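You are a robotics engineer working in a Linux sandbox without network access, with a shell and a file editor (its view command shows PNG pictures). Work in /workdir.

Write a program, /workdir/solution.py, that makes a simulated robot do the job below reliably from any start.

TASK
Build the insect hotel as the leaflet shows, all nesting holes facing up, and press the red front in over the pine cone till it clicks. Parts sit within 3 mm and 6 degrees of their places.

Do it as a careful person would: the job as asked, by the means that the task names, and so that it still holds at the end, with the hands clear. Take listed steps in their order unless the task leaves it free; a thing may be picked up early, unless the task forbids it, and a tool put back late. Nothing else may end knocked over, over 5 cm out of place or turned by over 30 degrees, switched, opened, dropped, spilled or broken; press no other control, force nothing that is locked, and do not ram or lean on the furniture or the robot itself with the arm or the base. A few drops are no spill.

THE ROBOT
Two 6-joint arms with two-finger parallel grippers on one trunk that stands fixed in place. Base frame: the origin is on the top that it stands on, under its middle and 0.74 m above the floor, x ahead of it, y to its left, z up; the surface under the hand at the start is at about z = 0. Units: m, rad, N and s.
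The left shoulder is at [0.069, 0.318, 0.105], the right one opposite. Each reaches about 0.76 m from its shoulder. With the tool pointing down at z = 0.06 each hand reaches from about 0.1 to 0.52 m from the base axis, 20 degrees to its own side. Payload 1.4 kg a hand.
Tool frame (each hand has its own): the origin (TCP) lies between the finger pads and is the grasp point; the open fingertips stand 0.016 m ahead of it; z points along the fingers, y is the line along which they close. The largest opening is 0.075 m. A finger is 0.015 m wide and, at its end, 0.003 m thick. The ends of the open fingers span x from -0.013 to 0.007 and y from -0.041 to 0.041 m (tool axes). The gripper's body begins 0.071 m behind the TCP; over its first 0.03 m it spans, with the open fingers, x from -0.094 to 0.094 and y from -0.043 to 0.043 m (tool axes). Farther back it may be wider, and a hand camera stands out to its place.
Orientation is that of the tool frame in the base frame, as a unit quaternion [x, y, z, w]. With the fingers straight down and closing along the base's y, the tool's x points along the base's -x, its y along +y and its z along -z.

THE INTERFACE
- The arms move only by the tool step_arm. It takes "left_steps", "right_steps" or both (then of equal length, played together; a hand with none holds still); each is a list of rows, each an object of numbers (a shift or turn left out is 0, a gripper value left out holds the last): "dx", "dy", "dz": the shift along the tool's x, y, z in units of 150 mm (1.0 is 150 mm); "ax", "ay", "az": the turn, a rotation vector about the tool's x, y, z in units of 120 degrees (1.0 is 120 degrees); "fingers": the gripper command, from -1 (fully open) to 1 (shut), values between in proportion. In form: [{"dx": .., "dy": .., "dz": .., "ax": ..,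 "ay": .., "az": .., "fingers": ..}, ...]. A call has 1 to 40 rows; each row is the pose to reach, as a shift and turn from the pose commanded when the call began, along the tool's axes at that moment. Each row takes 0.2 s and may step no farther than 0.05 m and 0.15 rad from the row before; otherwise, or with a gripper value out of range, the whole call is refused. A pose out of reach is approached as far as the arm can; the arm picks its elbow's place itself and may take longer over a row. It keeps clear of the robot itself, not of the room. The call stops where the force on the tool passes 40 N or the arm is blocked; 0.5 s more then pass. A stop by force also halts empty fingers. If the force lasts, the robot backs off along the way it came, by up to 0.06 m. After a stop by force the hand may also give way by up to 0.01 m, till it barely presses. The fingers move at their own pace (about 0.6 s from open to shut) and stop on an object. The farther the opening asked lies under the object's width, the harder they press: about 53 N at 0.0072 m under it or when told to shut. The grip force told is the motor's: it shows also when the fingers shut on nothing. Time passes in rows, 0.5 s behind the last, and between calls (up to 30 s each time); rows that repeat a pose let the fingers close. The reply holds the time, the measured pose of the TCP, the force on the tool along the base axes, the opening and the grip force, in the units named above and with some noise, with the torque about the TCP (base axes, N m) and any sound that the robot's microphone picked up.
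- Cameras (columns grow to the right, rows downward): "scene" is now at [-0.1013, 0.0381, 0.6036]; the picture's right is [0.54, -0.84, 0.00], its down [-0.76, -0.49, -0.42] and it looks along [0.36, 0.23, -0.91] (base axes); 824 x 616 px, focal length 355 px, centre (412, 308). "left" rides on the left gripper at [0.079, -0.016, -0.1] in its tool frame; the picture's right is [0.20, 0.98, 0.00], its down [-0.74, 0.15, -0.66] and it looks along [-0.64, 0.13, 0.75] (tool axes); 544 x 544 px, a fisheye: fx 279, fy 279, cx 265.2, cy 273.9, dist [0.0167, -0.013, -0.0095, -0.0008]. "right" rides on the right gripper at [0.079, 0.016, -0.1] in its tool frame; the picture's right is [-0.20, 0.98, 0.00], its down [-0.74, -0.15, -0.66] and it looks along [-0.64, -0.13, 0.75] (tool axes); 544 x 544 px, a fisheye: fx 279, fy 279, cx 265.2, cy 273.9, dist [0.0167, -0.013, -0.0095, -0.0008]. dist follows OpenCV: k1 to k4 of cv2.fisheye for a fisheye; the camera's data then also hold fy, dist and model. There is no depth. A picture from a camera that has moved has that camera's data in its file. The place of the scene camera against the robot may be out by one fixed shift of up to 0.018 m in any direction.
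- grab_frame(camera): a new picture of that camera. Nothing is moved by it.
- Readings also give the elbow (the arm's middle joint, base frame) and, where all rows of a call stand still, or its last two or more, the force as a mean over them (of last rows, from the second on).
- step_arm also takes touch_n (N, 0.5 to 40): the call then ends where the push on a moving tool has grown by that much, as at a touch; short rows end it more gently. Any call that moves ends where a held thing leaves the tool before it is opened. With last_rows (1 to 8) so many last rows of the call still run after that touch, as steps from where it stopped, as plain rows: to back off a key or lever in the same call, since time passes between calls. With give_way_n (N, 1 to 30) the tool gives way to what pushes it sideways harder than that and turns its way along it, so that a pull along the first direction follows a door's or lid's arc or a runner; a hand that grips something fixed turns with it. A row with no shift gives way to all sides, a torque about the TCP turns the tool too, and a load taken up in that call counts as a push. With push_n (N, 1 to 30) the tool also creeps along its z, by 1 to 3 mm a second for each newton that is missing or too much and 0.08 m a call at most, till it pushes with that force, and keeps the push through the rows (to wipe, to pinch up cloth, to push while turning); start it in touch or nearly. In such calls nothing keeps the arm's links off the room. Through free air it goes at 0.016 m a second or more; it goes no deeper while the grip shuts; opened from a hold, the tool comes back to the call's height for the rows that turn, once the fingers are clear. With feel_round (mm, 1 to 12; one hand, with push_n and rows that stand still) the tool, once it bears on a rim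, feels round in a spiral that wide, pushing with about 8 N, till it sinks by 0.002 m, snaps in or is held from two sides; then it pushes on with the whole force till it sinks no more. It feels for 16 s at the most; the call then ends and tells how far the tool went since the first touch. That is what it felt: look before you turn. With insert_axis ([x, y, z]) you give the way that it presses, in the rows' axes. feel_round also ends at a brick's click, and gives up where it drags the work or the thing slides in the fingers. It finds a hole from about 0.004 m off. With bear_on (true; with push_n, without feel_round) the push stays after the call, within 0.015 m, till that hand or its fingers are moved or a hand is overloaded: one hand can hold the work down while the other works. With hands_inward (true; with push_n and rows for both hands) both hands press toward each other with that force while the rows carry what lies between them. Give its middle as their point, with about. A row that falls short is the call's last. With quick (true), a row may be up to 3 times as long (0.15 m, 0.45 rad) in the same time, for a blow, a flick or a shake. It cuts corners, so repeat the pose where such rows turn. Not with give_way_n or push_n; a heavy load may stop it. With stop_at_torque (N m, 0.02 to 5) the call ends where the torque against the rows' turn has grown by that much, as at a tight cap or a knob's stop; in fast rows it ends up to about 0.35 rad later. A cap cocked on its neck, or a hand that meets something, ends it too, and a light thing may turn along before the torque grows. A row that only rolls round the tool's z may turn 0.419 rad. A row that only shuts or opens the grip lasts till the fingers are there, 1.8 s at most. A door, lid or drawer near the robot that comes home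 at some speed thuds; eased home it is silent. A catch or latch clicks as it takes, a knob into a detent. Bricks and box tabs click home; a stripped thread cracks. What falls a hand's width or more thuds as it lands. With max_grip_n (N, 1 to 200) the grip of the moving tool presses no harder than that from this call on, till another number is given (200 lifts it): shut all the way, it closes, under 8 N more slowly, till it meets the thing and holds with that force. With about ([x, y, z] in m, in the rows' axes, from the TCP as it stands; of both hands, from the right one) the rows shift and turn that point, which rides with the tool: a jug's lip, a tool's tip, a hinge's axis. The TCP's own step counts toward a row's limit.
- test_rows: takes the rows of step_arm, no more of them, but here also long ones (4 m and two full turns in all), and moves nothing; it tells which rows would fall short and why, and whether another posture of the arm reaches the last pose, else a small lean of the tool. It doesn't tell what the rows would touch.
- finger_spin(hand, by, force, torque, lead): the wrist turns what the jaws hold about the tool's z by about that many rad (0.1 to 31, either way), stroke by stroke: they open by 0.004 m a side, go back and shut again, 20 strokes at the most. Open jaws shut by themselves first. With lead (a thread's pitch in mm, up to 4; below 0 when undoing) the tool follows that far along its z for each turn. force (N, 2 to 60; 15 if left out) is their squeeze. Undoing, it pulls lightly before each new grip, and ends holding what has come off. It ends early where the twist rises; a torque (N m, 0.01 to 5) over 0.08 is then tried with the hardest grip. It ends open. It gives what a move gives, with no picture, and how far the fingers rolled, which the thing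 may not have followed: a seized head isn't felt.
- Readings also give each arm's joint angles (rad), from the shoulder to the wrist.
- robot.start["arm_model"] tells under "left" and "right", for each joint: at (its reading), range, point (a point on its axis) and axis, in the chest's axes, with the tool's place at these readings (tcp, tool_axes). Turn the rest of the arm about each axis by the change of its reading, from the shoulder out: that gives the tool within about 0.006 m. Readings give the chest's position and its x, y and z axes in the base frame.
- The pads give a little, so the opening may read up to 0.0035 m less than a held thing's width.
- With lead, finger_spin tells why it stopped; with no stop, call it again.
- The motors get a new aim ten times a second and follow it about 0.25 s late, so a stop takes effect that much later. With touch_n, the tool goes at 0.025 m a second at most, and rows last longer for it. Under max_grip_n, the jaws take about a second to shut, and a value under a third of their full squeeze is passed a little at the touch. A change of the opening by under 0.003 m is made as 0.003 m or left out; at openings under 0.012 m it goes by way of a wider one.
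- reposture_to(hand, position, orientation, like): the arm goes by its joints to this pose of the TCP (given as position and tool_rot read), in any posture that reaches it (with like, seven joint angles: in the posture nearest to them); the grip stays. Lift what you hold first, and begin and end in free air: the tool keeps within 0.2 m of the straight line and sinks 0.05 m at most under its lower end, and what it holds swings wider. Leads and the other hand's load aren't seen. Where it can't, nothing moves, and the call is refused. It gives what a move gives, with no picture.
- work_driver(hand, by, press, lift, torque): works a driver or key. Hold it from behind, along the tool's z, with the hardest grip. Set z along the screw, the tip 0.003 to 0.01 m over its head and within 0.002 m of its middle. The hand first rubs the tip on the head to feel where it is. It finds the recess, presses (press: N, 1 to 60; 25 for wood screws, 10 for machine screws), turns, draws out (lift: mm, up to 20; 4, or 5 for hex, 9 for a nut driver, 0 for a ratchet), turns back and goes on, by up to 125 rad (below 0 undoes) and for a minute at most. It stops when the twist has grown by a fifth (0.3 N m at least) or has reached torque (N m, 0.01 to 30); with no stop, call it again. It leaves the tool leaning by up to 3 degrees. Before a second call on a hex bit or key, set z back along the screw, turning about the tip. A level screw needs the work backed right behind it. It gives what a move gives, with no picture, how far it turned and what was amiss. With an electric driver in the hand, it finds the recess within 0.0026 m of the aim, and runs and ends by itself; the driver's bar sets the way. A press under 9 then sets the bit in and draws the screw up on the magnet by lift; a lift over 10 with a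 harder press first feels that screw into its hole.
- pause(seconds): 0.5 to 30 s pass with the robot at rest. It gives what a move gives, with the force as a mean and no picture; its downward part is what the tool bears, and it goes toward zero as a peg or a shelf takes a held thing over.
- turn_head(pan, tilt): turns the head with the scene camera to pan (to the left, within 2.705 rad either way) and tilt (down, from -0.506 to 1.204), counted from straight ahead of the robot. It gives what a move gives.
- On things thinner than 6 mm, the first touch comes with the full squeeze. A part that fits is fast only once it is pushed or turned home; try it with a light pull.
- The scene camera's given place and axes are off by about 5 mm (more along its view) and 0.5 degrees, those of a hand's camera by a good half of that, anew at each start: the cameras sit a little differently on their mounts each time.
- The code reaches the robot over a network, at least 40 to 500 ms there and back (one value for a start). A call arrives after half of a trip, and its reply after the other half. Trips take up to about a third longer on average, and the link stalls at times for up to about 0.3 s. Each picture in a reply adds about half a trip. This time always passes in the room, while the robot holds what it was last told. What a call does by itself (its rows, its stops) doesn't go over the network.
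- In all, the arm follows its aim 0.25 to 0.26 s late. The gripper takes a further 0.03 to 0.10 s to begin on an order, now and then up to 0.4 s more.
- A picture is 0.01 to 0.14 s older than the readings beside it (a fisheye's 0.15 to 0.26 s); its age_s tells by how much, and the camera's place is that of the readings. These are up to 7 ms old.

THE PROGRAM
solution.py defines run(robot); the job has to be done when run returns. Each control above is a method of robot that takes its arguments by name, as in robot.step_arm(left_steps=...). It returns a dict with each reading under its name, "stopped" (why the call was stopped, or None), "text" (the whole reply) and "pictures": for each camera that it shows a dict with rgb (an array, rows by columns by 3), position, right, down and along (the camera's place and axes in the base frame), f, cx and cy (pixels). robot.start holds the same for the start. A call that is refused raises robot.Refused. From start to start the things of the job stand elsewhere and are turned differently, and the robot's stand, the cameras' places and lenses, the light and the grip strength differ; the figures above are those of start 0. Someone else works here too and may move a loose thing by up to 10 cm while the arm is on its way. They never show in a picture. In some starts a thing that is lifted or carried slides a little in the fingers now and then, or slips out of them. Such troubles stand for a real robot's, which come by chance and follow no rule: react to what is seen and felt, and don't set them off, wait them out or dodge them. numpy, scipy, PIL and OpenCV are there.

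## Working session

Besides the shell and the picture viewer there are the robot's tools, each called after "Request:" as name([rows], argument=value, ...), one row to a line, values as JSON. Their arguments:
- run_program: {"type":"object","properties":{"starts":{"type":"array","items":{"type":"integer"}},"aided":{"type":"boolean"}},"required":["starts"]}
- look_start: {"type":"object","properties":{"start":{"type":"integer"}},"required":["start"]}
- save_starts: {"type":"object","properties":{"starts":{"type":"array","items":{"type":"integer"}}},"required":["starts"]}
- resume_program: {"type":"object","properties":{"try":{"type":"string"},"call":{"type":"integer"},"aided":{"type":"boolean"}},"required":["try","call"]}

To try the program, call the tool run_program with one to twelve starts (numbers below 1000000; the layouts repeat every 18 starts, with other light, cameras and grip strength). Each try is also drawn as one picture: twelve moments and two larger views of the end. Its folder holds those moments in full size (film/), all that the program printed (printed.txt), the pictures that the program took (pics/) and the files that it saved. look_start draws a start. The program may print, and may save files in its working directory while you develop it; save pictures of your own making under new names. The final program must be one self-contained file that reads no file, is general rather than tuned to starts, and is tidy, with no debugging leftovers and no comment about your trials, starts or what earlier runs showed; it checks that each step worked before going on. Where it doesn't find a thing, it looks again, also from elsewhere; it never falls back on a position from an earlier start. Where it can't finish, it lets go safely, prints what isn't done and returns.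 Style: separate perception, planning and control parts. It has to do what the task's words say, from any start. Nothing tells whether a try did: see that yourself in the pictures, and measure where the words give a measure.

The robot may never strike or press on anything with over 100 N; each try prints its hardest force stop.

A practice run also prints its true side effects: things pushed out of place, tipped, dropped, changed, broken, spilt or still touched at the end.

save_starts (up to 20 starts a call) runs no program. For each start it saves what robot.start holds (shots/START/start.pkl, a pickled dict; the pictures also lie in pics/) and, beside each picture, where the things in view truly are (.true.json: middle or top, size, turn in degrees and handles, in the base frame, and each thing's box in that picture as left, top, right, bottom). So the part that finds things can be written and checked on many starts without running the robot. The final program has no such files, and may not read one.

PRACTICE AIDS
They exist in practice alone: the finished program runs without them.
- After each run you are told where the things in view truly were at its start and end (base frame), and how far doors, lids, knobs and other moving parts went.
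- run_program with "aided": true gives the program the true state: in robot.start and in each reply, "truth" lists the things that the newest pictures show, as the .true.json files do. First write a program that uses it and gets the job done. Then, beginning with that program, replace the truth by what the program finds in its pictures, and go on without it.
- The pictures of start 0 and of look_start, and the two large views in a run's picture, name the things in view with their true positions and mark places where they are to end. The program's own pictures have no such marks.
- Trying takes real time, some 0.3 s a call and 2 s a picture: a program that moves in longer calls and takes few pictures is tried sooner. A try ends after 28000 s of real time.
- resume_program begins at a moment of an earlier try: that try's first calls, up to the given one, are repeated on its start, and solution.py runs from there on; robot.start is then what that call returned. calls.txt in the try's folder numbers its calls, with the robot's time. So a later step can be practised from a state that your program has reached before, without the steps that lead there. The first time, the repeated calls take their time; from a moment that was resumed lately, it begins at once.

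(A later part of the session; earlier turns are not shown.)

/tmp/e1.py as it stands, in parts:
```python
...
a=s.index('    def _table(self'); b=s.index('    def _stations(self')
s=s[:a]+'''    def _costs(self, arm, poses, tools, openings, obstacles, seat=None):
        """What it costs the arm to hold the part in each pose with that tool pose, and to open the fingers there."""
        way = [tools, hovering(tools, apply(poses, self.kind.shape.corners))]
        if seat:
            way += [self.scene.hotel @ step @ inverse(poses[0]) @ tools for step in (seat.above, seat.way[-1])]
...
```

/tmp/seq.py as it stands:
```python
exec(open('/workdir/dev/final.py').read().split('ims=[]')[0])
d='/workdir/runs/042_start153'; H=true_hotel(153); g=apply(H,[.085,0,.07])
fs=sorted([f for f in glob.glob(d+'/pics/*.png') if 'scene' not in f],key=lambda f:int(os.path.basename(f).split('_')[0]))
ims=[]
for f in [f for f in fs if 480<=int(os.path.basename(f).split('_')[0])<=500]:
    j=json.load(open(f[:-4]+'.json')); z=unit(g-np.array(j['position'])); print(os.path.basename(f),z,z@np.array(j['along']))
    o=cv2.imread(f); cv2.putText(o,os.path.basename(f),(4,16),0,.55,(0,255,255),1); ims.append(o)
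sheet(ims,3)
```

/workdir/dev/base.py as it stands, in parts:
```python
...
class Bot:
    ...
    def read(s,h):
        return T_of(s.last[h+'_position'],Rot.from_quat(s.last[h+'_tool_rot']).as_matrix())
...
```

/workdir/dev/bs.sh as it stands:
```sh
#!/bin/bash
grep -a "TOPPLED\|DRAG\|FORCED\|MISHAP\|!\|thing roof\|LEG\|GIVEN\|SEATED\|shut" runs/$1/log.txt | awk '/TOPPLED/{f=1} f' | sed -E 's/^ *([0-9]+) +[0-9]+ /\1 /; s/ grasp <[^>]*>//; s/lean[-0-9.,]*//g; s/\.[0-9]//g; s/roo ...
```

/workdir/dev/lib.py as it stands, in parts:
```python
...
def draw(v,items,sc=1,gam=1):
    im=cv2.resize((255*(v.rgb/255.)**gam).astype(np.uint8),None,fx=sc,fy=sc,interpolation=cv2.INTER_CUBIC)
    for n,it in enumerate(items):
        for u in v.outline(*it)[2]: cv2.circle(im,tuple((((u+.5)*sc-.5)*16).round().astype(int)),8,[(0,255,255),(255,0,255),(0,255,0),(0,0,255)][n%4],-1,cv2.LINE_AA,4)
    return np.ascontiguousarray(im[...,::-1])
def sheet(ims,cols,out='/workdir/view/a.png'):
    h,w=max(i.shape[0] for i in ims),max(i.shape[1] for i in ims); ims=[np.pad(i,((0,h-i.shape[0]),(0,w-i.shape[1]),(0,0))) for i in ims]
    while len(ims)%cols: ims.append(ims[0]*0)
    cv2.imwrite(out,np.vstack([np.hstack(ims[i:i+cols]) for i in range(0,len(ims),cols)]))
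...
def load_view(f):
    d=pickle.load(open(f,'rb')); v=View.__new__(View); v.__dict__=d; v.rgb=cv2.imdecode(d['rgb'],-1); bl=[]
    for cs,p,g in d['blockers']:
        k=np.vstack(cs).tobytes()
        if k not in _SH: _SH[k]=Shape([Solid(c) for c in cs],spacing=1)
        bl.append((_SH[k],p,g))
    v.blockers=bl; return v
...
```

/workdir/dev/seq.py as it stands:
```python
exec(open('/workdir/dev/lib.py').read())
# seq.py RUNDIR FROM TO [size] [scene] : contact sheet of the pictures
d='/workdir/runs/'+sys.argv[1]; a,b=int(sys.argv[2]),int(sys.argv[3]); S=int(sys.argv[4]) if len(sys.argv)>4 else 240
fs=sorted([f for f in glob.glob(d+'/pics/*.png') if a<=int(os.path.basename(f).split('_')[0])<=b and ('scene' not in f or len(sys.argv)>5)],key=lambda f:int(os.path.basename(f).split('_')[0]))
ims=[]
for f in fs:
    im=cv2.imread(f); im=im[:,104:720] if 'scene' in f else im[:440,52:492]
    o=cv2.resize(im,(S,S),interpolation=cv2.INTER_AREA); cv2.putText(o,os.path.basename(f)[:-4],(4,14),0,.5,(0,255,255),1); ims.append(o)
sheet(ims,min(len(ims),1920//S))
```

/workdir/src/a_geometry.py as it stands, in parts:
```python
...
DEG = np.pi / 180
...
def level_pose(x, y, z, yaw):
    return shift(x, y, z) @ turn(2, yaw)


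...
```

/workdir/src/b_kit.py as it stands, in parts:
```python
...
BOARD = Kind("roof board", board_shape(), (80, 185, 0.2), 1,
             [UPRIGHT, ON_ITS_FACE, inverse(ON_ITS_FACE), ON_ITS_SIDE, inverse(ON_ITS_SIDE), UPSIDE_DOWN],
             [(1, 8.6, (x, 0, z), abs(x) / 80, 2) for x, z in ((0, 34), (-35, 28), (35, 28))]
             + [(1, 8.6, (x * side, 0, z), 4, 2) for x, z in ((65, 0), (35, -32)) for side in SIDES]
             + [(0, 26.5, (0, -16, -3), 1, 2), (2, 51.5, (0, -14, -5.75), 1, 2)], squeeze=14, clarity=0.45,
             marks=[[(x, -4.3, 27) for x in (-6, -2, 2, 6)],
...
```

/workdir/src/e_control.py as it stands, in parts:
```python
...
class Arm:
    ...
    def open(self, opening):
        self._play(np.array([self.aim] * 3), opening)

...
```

```bash
cd /workdir; for s in 310 313 314 315 316 318 319; do echo "== $s"; bash dev/bs.sh 045_start$s | grep -a "TOPPLED\|DRAG\|MISHAP\|GIVEN\|SEATED\|thing B" | cut -c1-110 | head -34; done
```

```text
== 310
81 TOPPLED <295 -339 39 yaw30 >
92 thing B <309 -358 11 yaw-148 LYING> False
131 DRAG from <309 -358 11 yaw-148 LYING> to <394 -388 11 yaw-140 LYING> believed <392 -390 5 yaw-140 LYING>
143 thing B <323 -362 11 yaw-143 LYING> False
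180 DRAG from <323 -362 11 yaw-143 LYING> to <418 -409 11 yaw-140 LYING> believed <420 -409 7 yaw-140 LYING>
188 thing B <336 -365 11 yaw-140 LYING> False
208 MISHAP a pose is out of reach
231 MISHAP a part isn't where it was
243 thing B <279 -325 13 yaw150 LYING> False
309 SEATED B 068 [0 -0 1 13 2 2] 110
== 313
74 TOPPLED <213 -214 39 yaw150 >
86 thing B <230 -190 19 yaw163 LYING> False
126 DRAG from <230 -190 19 yaw163 LYING> to <255 -241 11 yaw161 LYING> believed <254 -237 11 yaw160 LYING>
136 thing B <247 -220 13 yaw-17 LYING> False
179 DRAG from <247 -220 13 yaw-17 LYING> to <307 -254 11 yaw-28 LYING> believed <305 -255 9 yaw-28 LYING>
189 thing B <303 -253 11 yaw152 LYING> False
295 MISHAP the B doesn't go in
306 MISHAP a part isn't where it was
318 thing B <448 325 50 yaw117 > False
372 SEATED B 028 [0 -0 0 10 -0 -11] 118
== 314
77 TOPPLED <94 -123 39 yaw0 >
87 thing B <92 -152 10 yaw0 LYING> False
133 MISHAP the drilled block slipped out of the fingers
143 thing B <92 -152 10 yaw0 LYING> False
186 MISHAP no plan for B
195 thing B <92 -151 12 yaw-179 LYING> False
224 DRAG from <92 -151 12 yaw-179 LYING> to <95 -100 11 yaw-155 LYING> believed <96 -103 7 yaw-156 LYING>
234 thing B <95 -126 12 yaw-165 LYING> False
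257 MISHAP no free way for the arm
257 MISHAP in recovery no free way for the arm
257 MISHAP in recovery no free way for the arm
257 MISHAP in recovery no free way for the arm
270 thing B <96 -121 12 yaw-161 LYING> False
349 MISHAP the B slipped out of the fingers
362 thing B <324 -416 39 yaw61 > False
388 SEATED B 046 [0 -0 1 10 11 -2] 133
== 315
119 TOPPLED <378 -412 39 yaw180 >
132 thing B <377 -382 18 yaw-179 > False
169 DRAG from <377 -382 18 yaw-179 > to <364 -515 11 yaw-176 LYING> believed <362 -517 8 yaw-176 LYING>
177 thing B <376 -385 20 yaw-178 LYING> False
213 DRAG from <376 -385 20 yaw-178 LYING> to <379 -448 11 yaw-150 LYING> believed <379 -448 6 yaw-150 LYING>
221 thing B <375 -388 20 yaw1 LYING> False
245 DRAG from <375 -388 20 yaw1 LYING> to <382 -454 11 yaw34 LYING> believed <381 -455 6 yaw34 LYING>
253 thing B <377 -395 15 yaw4 LYING> False
278 DRAG from <377 -395 15 yaw4 LYING> to <385 -462 11 yaw19 LYING> believed <386 -463 6 yaw19 LYING>
286 thing B <376 -407 13 yaw3 LYING> False
312 DRAG from <376 -407 13 yaw3 LYING> to <365 -443 11 yaw23 LYING> believed <367 -443 12 yaw24 LYING>
322 thing B <372 -417 11 yaw6 LYING> False
347 DRAG from <372 -417 11 yaw6 LYING> to <384 -444 11 yaw29 LYING> believed <380 -441 11 yaw29 LYING>
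359 thing B <376 -422 11 yaw10 LYING> False
384 DRAG from <376 -422 11 yaw10 LYING> to <346 -452 11 yaw16 LYING> believed <345 -455 9 yaw17 LYING>
396 thing B <370 -430 10 yaw-168 LYING> False
419 DRAG from <370 -430 10 yaw-168 LYING> to <356 -446 11 yaw-157 LYING> believed <359 -445 11 yaw-156 LYING>
431 thing B <369 -432 10 yaw-166 LYING> False
457 DRAG from <369 -432 10 yaw-166 LYING> to <400 -466 11 yaw-151 LYING> believed <395 -466 11 yaw-150 LYING>
465 thing B <371 -438 11 yaw14 LYING> False
512 MISHAP a part isn't where it was
521 thing B <346 -105 71 yaw51 LYING> True
547 MISHAP the B slipped out of the fingers
556 thing B <409 -518 39 yaw-180 > True
585 SEATED B 026 [0 -1 2 1 3 -0] 202
== 316
80 TOPPLED <110 -509 39 yaw0 >
89 thing B <110 -532 12 yaw179 LYING> False
127 DRAG from <110 -532 12 yaw179 LYING> to <114 -588 11 yaw-140 LYING> believed <115 -584 9 yaw-140 LYING>
135 thing B <109 -551 12 yaw11 LYING> False
172 DRAG from <109 -551 12 yaw11 LYING> to <121 -609 11 yaw33 LYING> believed <123 -608 10 yaw33 LYING>
180 thing B <120 -606 11 yaw-148 LYING> False
290 SEATED B 071 [0 -0 1 10 6 -5] 96
== 318
84 TOPPLED <245 -337 39 yaw0 >
95 thing B <245 -369 11 yaw-176 LYING> False
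134 DRAG from <245 -369 11 yaw-176 LYING> to <291 -378 11 yaw-141 LYING> believed <294 -380 10 yaw-141 LYING>
144 thing B <253 -373 12 yaw-163 LYING> False
182 DRAG from <253 -373 12 yaw-163 LYING> to <305 -425 11 yaw-158 LYING> believed <305 -425 5 yaw-159 LYING>
194 thing B <251 -374 11 yaw19 LYING> False
250 DRAG from <251 -374 11 yaw19 LYING> to <266 -398 11 yaw38 LYING> believed <263 -396 11 yaw38 LYING>
262 thing B <254 -381 12 yaw25 LYING> False
287 DRAG from <254 -381 12 yaw25 LYING> to <296 -392 11 yaw38 LYING> believed <301 -396 9 yaw38 LYING>
299 thing B <263 -385 11 yaw32 LYING> False
322 MISHAP a pose is out of reach
341 MISHAP a part isn't where it was
350 thing B <305 -367 72 yaw163 LYING> True
407 SEATED B 085 [0 -0 0 18 12 -1] 135
== 319
78 TOPPLED <113 -135 39 yaw-30 >
88 thing B <104 -153 11 yaw160 LYING> False
125 DRAG from <104 -153 11 yaw160 LYING> to <172 -190 11 yaw109 LYING> believed <169 -189 6 yaw110 LYING>
134 thing B <128 -169 11 yaw-24 LYING> False
172 DRAG from <128 -169 11 yaw-24 LYING> to <160 -184 11 yaw-59 LYING> believed <164 -180 8 yaw-59 LYING>
182 thing B <140 -170 11 yaw-52 LYING> False
260 MISHAP the fingers don't get down to the B
326 SEATED B 002 [0 -0 0 2 6 5] 116
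```

```bash
cd /workdir; sed -n 860,960p runs/045_start312/log.txt | grep -a "closely\|ends\|LEG\|MISHAP\|put down\|forget" | cut -c1-200;  bash dev/bs.sh 045_start312 | head -30; ls runs/045_start312 | head -20; ls runs/045_start312/pics | tail -3
```

```text
 416 1914 ends roof board <327.0 -318.6 51.9 yaw-179.6 lean0.1,-0.5> 3
 418 1918 ends roof board <327.0 -318.6 51.9 yaw-179.6 lean0.1,-0.5> 3
 420 1923 ends roof board <327.0 -318.6 51.9 yaw-179.6 lean0.1,-0.5> 3
 422 1926 ends roof board <327.0 -318.6 51.9 yaw-179.6 lean0.1,-0.5> 3
 424 1931 ends roof board <327.0 -318.6 51.9 yaw-179.6 lean0.1,-0.5> 3
 426 1935 ends roof board <327.0 -318.6 51.9 yaw-179.6 lean0.1,-0.5> 3
 426 1943 LEG roof board right <327.0 -318.6 51.9 yaw-179.6 lean0.1,-0.5> grasp <324.7 -319.0 93.6 yaw-179.7 lean9.9,0.6 DOWN> to <413.1 -110.3 51.5 yaw150.0 lean0.0,0.0>
 428 1950 closely roof board <327.3 -340.9 52.4 yaw-179.4 lean-0.1,-2.4> 0.19 0.179 28 255 [0.3 -22.3 0.4 31.7 -3.1 3.2] 167
 428 1950 forget roof board <327.0 -318.6 51.9 yaw-179.6 lean0.1,-0.5>
 429 1952 MISHAP a part isn't where it was
 443 1995 ends roof board <326.7 -318.2 52.7 yaw-179.3 lean-0.9,-1.0> 3
 445 1999 ends roof board <326.7 -318.2 52.7 yaw-179.3 lean-0.9,-1.0> 3
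 447 2003 ends roof board <326.7 -318.2 52.7 yaw-179.3 lean-0.9,-1.0> 3
 449 2008 ends roof board <326.7 -318.2 52.7 yaw-179.3 lean-0.9,-1.0> 3
 451 2012 ends roof board <326.7 -318.2 52.7 yaw-179.3 lean-0.9,-1.0> 3
 453 2018 ends roof board <327.3 -319.9 50.8 yaw-179.5 lean-0.1,-0.4> 3
 453 2019 LEG roof board right <327.3 -319.9 50.8 yaw-179.5 lean-0.1,-0.4> grasp <323.5 -320.2 92.0 yaw-179.6 lean20.1,0.5 DOWN> to None
 455 2023 closely roof board <328.2 -321.2 51.1 yaw-179.9 lean-0.2,-0.3> 0.378 1 30 237 [0.9 -1.3 0.3 -2.1 -0.0 -6.8] 179
 455 2023 forget roof board <327.3 -319.9 50.8 yaw-179.5 lean-0.1,-0.4>
 456 2024 MISHAP a part isn't where it was
77 TOPPLED <125 -618 39 yaw-90 >
86 thing B <98 -617 12 yaw89 LYING> False
98 LEG B right <98 -617 12 yaw89 LYING> to <366 -305 51 yaw-150 DOWN>
110 FORCED drag True
121 DRAG from <98 -617 12 yaw89 LYING> to <126 -608 11 yaw130 LYING> believed <124 -611 12 yaw128 LYING>
129 thing B <121 -617 11 yaw-67 LYING> False
141 LEG B right <121 -617 11 yaw-67 LYING> to <306 -349 84 yaw120 LYING>
153 FORCED drag True
167 DRAG from <121 -617 11 yaw-67 LYING> to <101 -678 11 yaw-59 LYING> believed <104 -673 11 yaw-58 LYING>
175 thing B <107 -662 11 yaw-63 LYING> False
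187 LEG B right <107 -662 11 yaw-63 LYING> to <306 -349 84 yaw120 LYING>
195 shut 10 8
204 MISHAP a pose is out of reach
210 LEG B right <309 -345 86 yaw-143 LYING> to <95 -528 39 yaw0 >
218 shut 8 8
222 ! right 21 stopped: stopped in row 16 (right hand): the held thing left the tool; the commanded pose is now the measured one heard: thud
222 MISHAP the right arm was stopped on its way
232 thing B <24 -570 5 yaw-6 LYING> True
232 LEG B right <24 -570 5 yaw-6 LYING> to <410 -485 84 yaw-90 LYING>
238 shut 51 51
248 LEG B right <410 -485 84 yaw-90 LYING> to <321 -319 51 yaw180 >
254 shut 8 8
264 LEG B right <321 -319 51 yaw180 > to None
267 MISHAP a part isn't where it was
277 thing B <325 -318 51 yaw-179 > False
291 LEG B right <325 -318 51 yaw-179 > to <413 -110 51 yaw150 >
294 MISHAP a part isn't where it was
304 thing B <326 -319 51 yaw-179 > False
318 LEG B right <326 -319 51 yaw-179 > to <413 -110 51 yaw150 >
321 MISHAP a part isn't where it was
calls.txt
film
film.png
log.txt
pics
printed.txt
solution.py
views
664_right.png
665_scene.json
665_scene.png
```

```bash
cd /workdir; ls runs/045_start312/views | head -5; python dev/seq.py 045_start312 445 456 400; ls runs/045_start312/pics | sed -n 1,5p
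```

```text
000.pkl
001.pkl
002.pkl
003.pkl
004.pkl
000_left.json
000_left.png
000_right.json
000_right.png
000_scene.json
```

View /workdir/view/a.png

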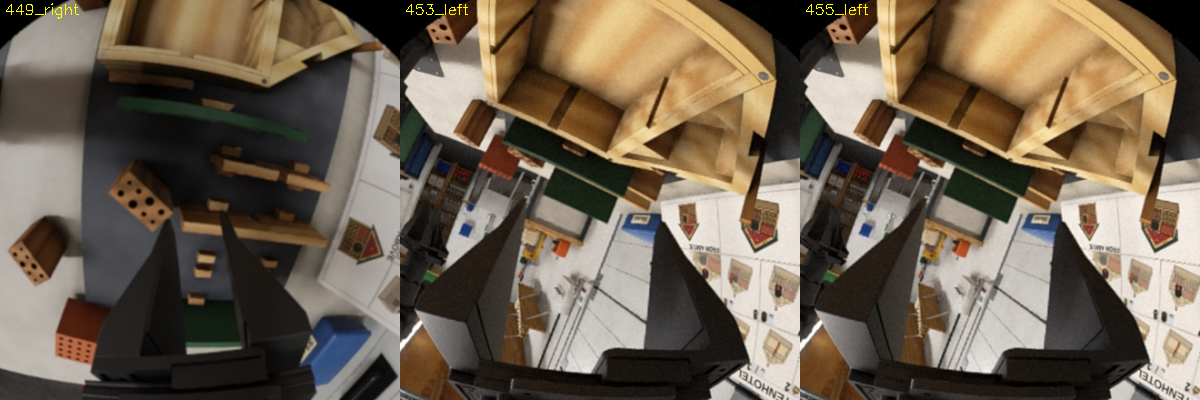

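```bash
cd /workdir; ls runs/045_start312/pics | grep -a "^4[2-5]" | grep png | tr '\n' ' '; python - <<'E'
import cv2,glob
import numpy as np
fs=sorted(glob.glob('/workdir/runs/045_start312/pics/4[2-5]*_right.png'))
print(fs[-9:])
ims=[cv2.resize(cv2.imread(f),(400,400)) for f in fs[-9:]]
while len(ims)<9: ims.append(ims[0]*0)
cv2.imwrite('/workdir/view/a.png',np.vstack([np.hstack(ims[i:i+3]) for i in (0,3,6)]))
E
```

```text
421_right.png 425_left.png 427_left.png 431_right.png 433_right.png 435_right.png 437_right.png 439_right.png 441_right.png 444_right.png 445_scene.png 447_scene.png 449_right.png 453_left.png 455_left.png 459_right.png ['/workdir/runs/045_start312/pics/431_right.png', '/workdir/runs/045_start312/pics/433_right.png', '/workdir/runs/045_start312/pics/435_right.png', '/workdir/runs/045_start312/pics/437_right.png', '/workdir/runs/045_start312/pics/439_right.png', '/workdir/runs/045_start312/pics/441_right.png', '/workdir/runs/045_start312/pics/444_right.png', '/workdir/runs/045_start312/pics/449_right.png', '/workdir/runs/045_start312/pics/459_right.png']
```

View /workdir/view/a.png

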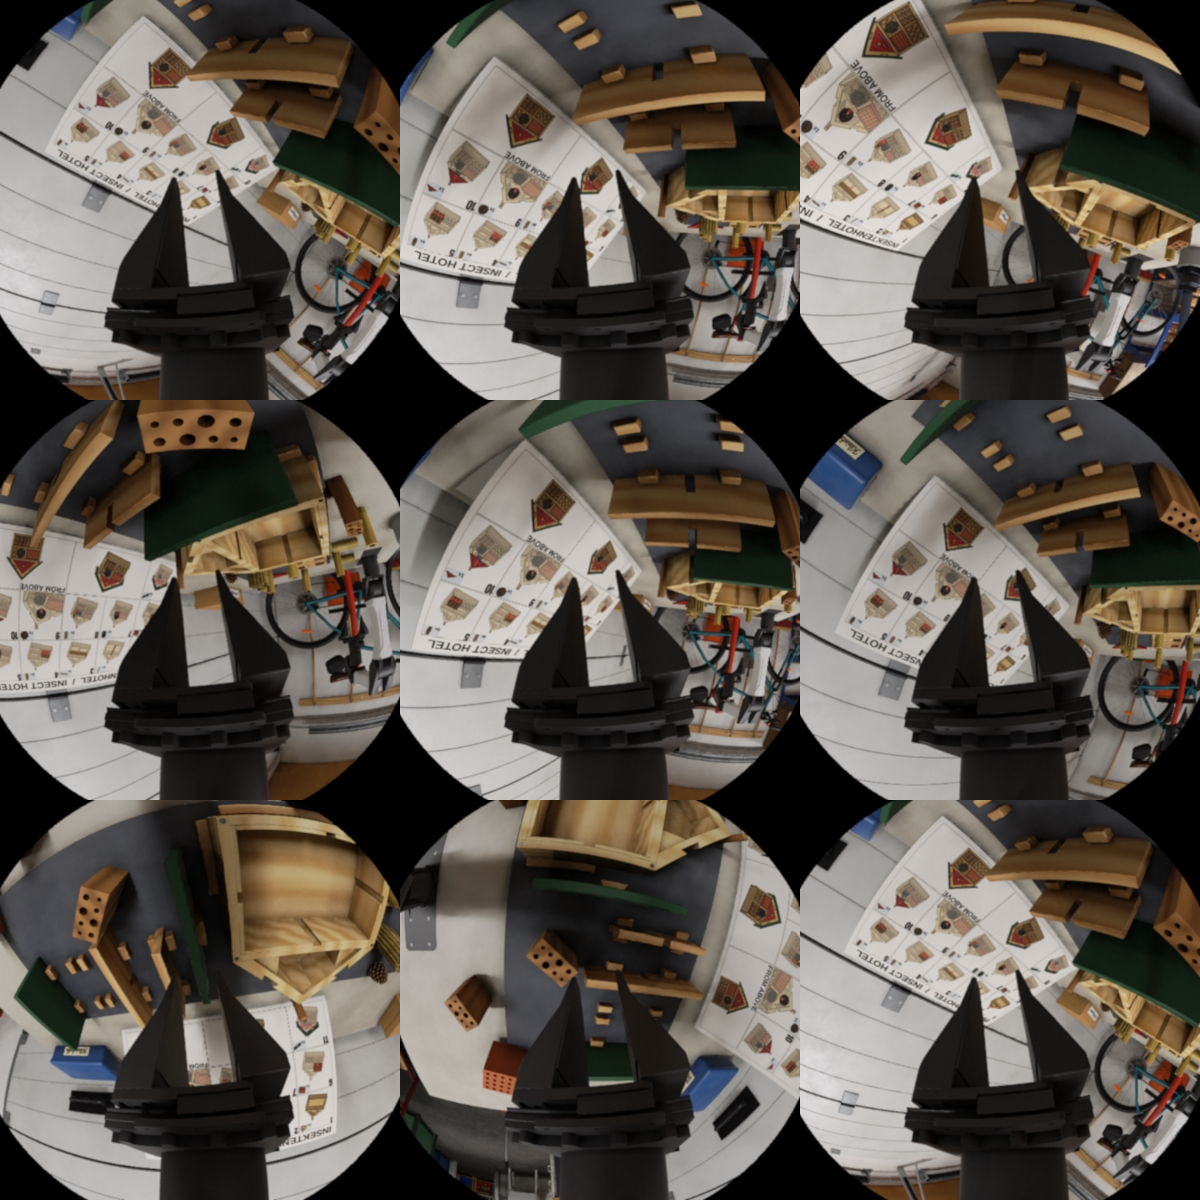

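```bash
cd /workdir; cat dev/lib.py | head -60; cat dev/ed.py; grep -n "def keep_view" -A12 dev/hooks.py
```

```text
import glob,pickle,sys,time,json,os
os.environ.setdefault('OMP_NUM_THREADS','1'); os.environ.setdefault('OPENBLAS_NUM_THREADS','1')
for _f in sorted(glob.glob('/workdir/src/*.py')): exec(compile(open(_f).read(),_f,'exec'))
np.set_printoptions(precision=2,suppress=True,linewidth=200)
OFF={0:(.35,.25),1:(.4,.2),7:(.4,.2),13:(.4,.2),4:(.4,.1),8:(.4,.1),11:(.4,.1),12:(.4,.1),16:(.4,-.05),10:(.4,-.1),6:(.4,-.2)}
def true_hotel(s): o=OFF.get(s%18,(.4,0)); return shift(o[0]-.105,o[1]+.02)
BYNAME={k.name:k for k in KINDS}
def draw(v,items,sc=1,gam=1):
    im=cv2.resize((255*(v.rgb/255.)**gam).astype(np.uint8),None,fx=sc,fy=sc,interpolation=cv2.INTER_CUBIC)
    for n,it in enumerate(items):
        for u in v.outline(*it)[2]: cv2.circle(im,tuple((((u+.5)*sc-.5)*16).round().astype(int)),8,[(0,255,255),(255,0,255),(0,255,0),(0,0,255)][n%4],-1,cv2.LINE_AA,4)
    return np.ascontiguousarray(im[...,::-1])
def sheet(ims,cols,out='/workdir/view/a.png'):
    h,w=max(i.shape[0] for i in ims),max(i.shape[1] for i in ims); ims=[np.pad(i,((0,h-i.shape[0]),(0,w-i.shape[1]),(0,0))) for i in ims]
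    while len(ims)%cols: ims.append(ims[0]*0)
    cv2.imwrite(out,np.vstack([np.hstack(ims[i:i+cols]) for i in range(0,len(ims),cols)]))
_SH={}
def load_view(f):
    d=pickle.load(open(f,'rb')); v=View.__new__(View); v.__dict__=d; v.rgb=cv2.imdecode(d['rgb'],-1); bl=[]
    for cs,p,g in d['blockers']:
        k=np.vstack(cs).tobytes()
        if k not in _SH: _SH[k]=Shape([Solid(c) for c in cs],spacing=1)
        bl.append((_SH[k],p,g))
    v.blockers=bl; return v
def rundir(s,n=None): return sorted(glob.glob('/workdir/runs/%s_start%d'%('%03d'%n if n else '*',s)))[-1]
def survey_dir(s): return rundir(s,9 if s in(0,5) else 10 if s in(2,3,4,6,7,8,9) else 11)
def run_hotel(d):
    w=[l for l in open(d+'/log.txt') if ' hotel <' in l][0].split('<')[1].split(); return level_pose(float(w[0])*MM,float(w[1])*MM,0,float(w[3][3:])*DEG)
def load_run(d): return run_hotel(d),[load_view(f) for f in sorted(glob.glob(d+'/views/*.pkl'))]
exec(open('/workdir/dev/hooks.py').read().split('def log')[0])
VERB=[os.environ.get('V')]
def log(*a):
    if VERB[0]: print(*map(_fmt,a))
def all_truth(s,V,H):
    out=[]
    for v in V[::-1]:
        for t in v.truth or []:
            if t['name'] in [*BYNAME,'gable front'] and not any(o['name']==t['name'] and np.linalg.norm(np.subtract(o['centre'],t['centre']))<.01 for o in out): out.append(dict(t))
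    for t in out: t['p']=apply(H@inverse(true_hotel(s)),t['centre']); t['kind']=BYNAME.get(t['name'],FRONT)
    return out
def repose(H,V):
    for v in V[17:]:
        f=Fit(TRAY,H,[v],carried(spread(2*MM,.006),v.pose,H),12,[(HOTEL,H)]); log('    marks tray',f.support,f.count)
        if f.support>.4: v.pose=H@inverse(f.pose)@v.pose
class FakeRobot:
    def __init__(s,n): s.start=pickle.load(open('/workdir/shots/%d/start.pkl'%n,'rb'))
    def grab_frame(s,camera): return s.start
def fake_shop(s):
    shop=Workshop(FakeRobot(s)); shop.scene=sc=Scene(true_hotel(s)); M=true_hotel(s)@inverse(run_hotel(survey_dir(s)))
    for n,p in pickle.load(open('/workdir/dev/scene%d.pkl'%s,'rb')):
        p=M@p; k=BYNAME[n]
        if k is BOARD and p[0,0]<0: p=p@turn(2,np.pi)
        if abs(p[2,2])<.5 and sc.off_the_mat(apply(p,[0,0,.03]))<sc.off_the_mat(p[:3,3]): p=p@UPSIDE_DOWN
        sc.things.append(Thing(k,p))
    while sc.missing(TUBE): sc.things.append(Thing(TUBE,make_pose({0:(.3,.649,.046),7:(.245,.57,.046)}[s])))
    return shop
import glob
def path(k): return k if '/' in k else glob.glob('/workdir/src/%s_*.py'%k.rstrip('_'))[0]
def sub(k, old, new):
    p=path(k); s=open(p).read()
    if s.count(old)!=1: return print('FAILED',s.count(old),p,old[:80])
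    open(p,'w').write(s.replace(old,new))
def between(k, a, b, new):
    p=path(k); s=open(p).read()
    if s.count(a)!=1 or (b and b not in s[s.index(a)+1:]): return print('FAILED',s.count(a),p,a[:80])
    i=s.index(a); j=s.index(b,i+1) if b else len(s); open(p,'w').write(s[:i]+new+s[j:])
14:def keep_view(view,cam):
15-    view.n=_S['n']; _S['n']+=1; view.cam=cam; view.truth=_S['last'].get('truth'); view.call=_S['calls']; _S['views'].append(view); flush_views(18 if view.n<19 else 1)
16-def flush_views(keep=0):
17-    os.makedirs('views',exist_ok=True)
18-    while len(_S['views'])>keep:
19-        v=_S['views'].pop(0); d=dict(v.__dict__); d['blockers']=[([s.corners for s in b[0].solids],b[1],b[2]) for b in v.blockers]; d['rgb']=cv2.imencode('.png',v.rgb)[1]; pickle.dump(d,open('views/%03d.pkl'%v.n,'wb'))
20-class _Rec:
21-    def __init__(s,r): s.r=r; s.start=r.start; s.Refused=r.Refused
22-    def __getattr__(s,n):
23-        def f(**k):
24-            _S['calls']+=1; r=getattr(s.r,n)(**k); _S['last']=r; return r
25-        return f
26-_run=run
```

```bash
cd /workdir; python - <<'E'
exec(open('dev/lib.py').read())
p=level_pose(.327,-.3186,.0519,-179.6*DEG)
ims=[]
for n in (167,179,165):
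    v=load_view('runs/045_start312/views/%03d.pkl'%n)
    ims.append(draw(v,[(BOARD.shape,p)],1,.7))
    print(n,v.cam,[ (t['name'],np.round(t['centre'],3),t.get('turn'),t.get('size')) for t in v.truth or [] if 'board' in t['name']])
sheet(ims,3)
E
```

```text
167 right []
179 right []
165 right []
```

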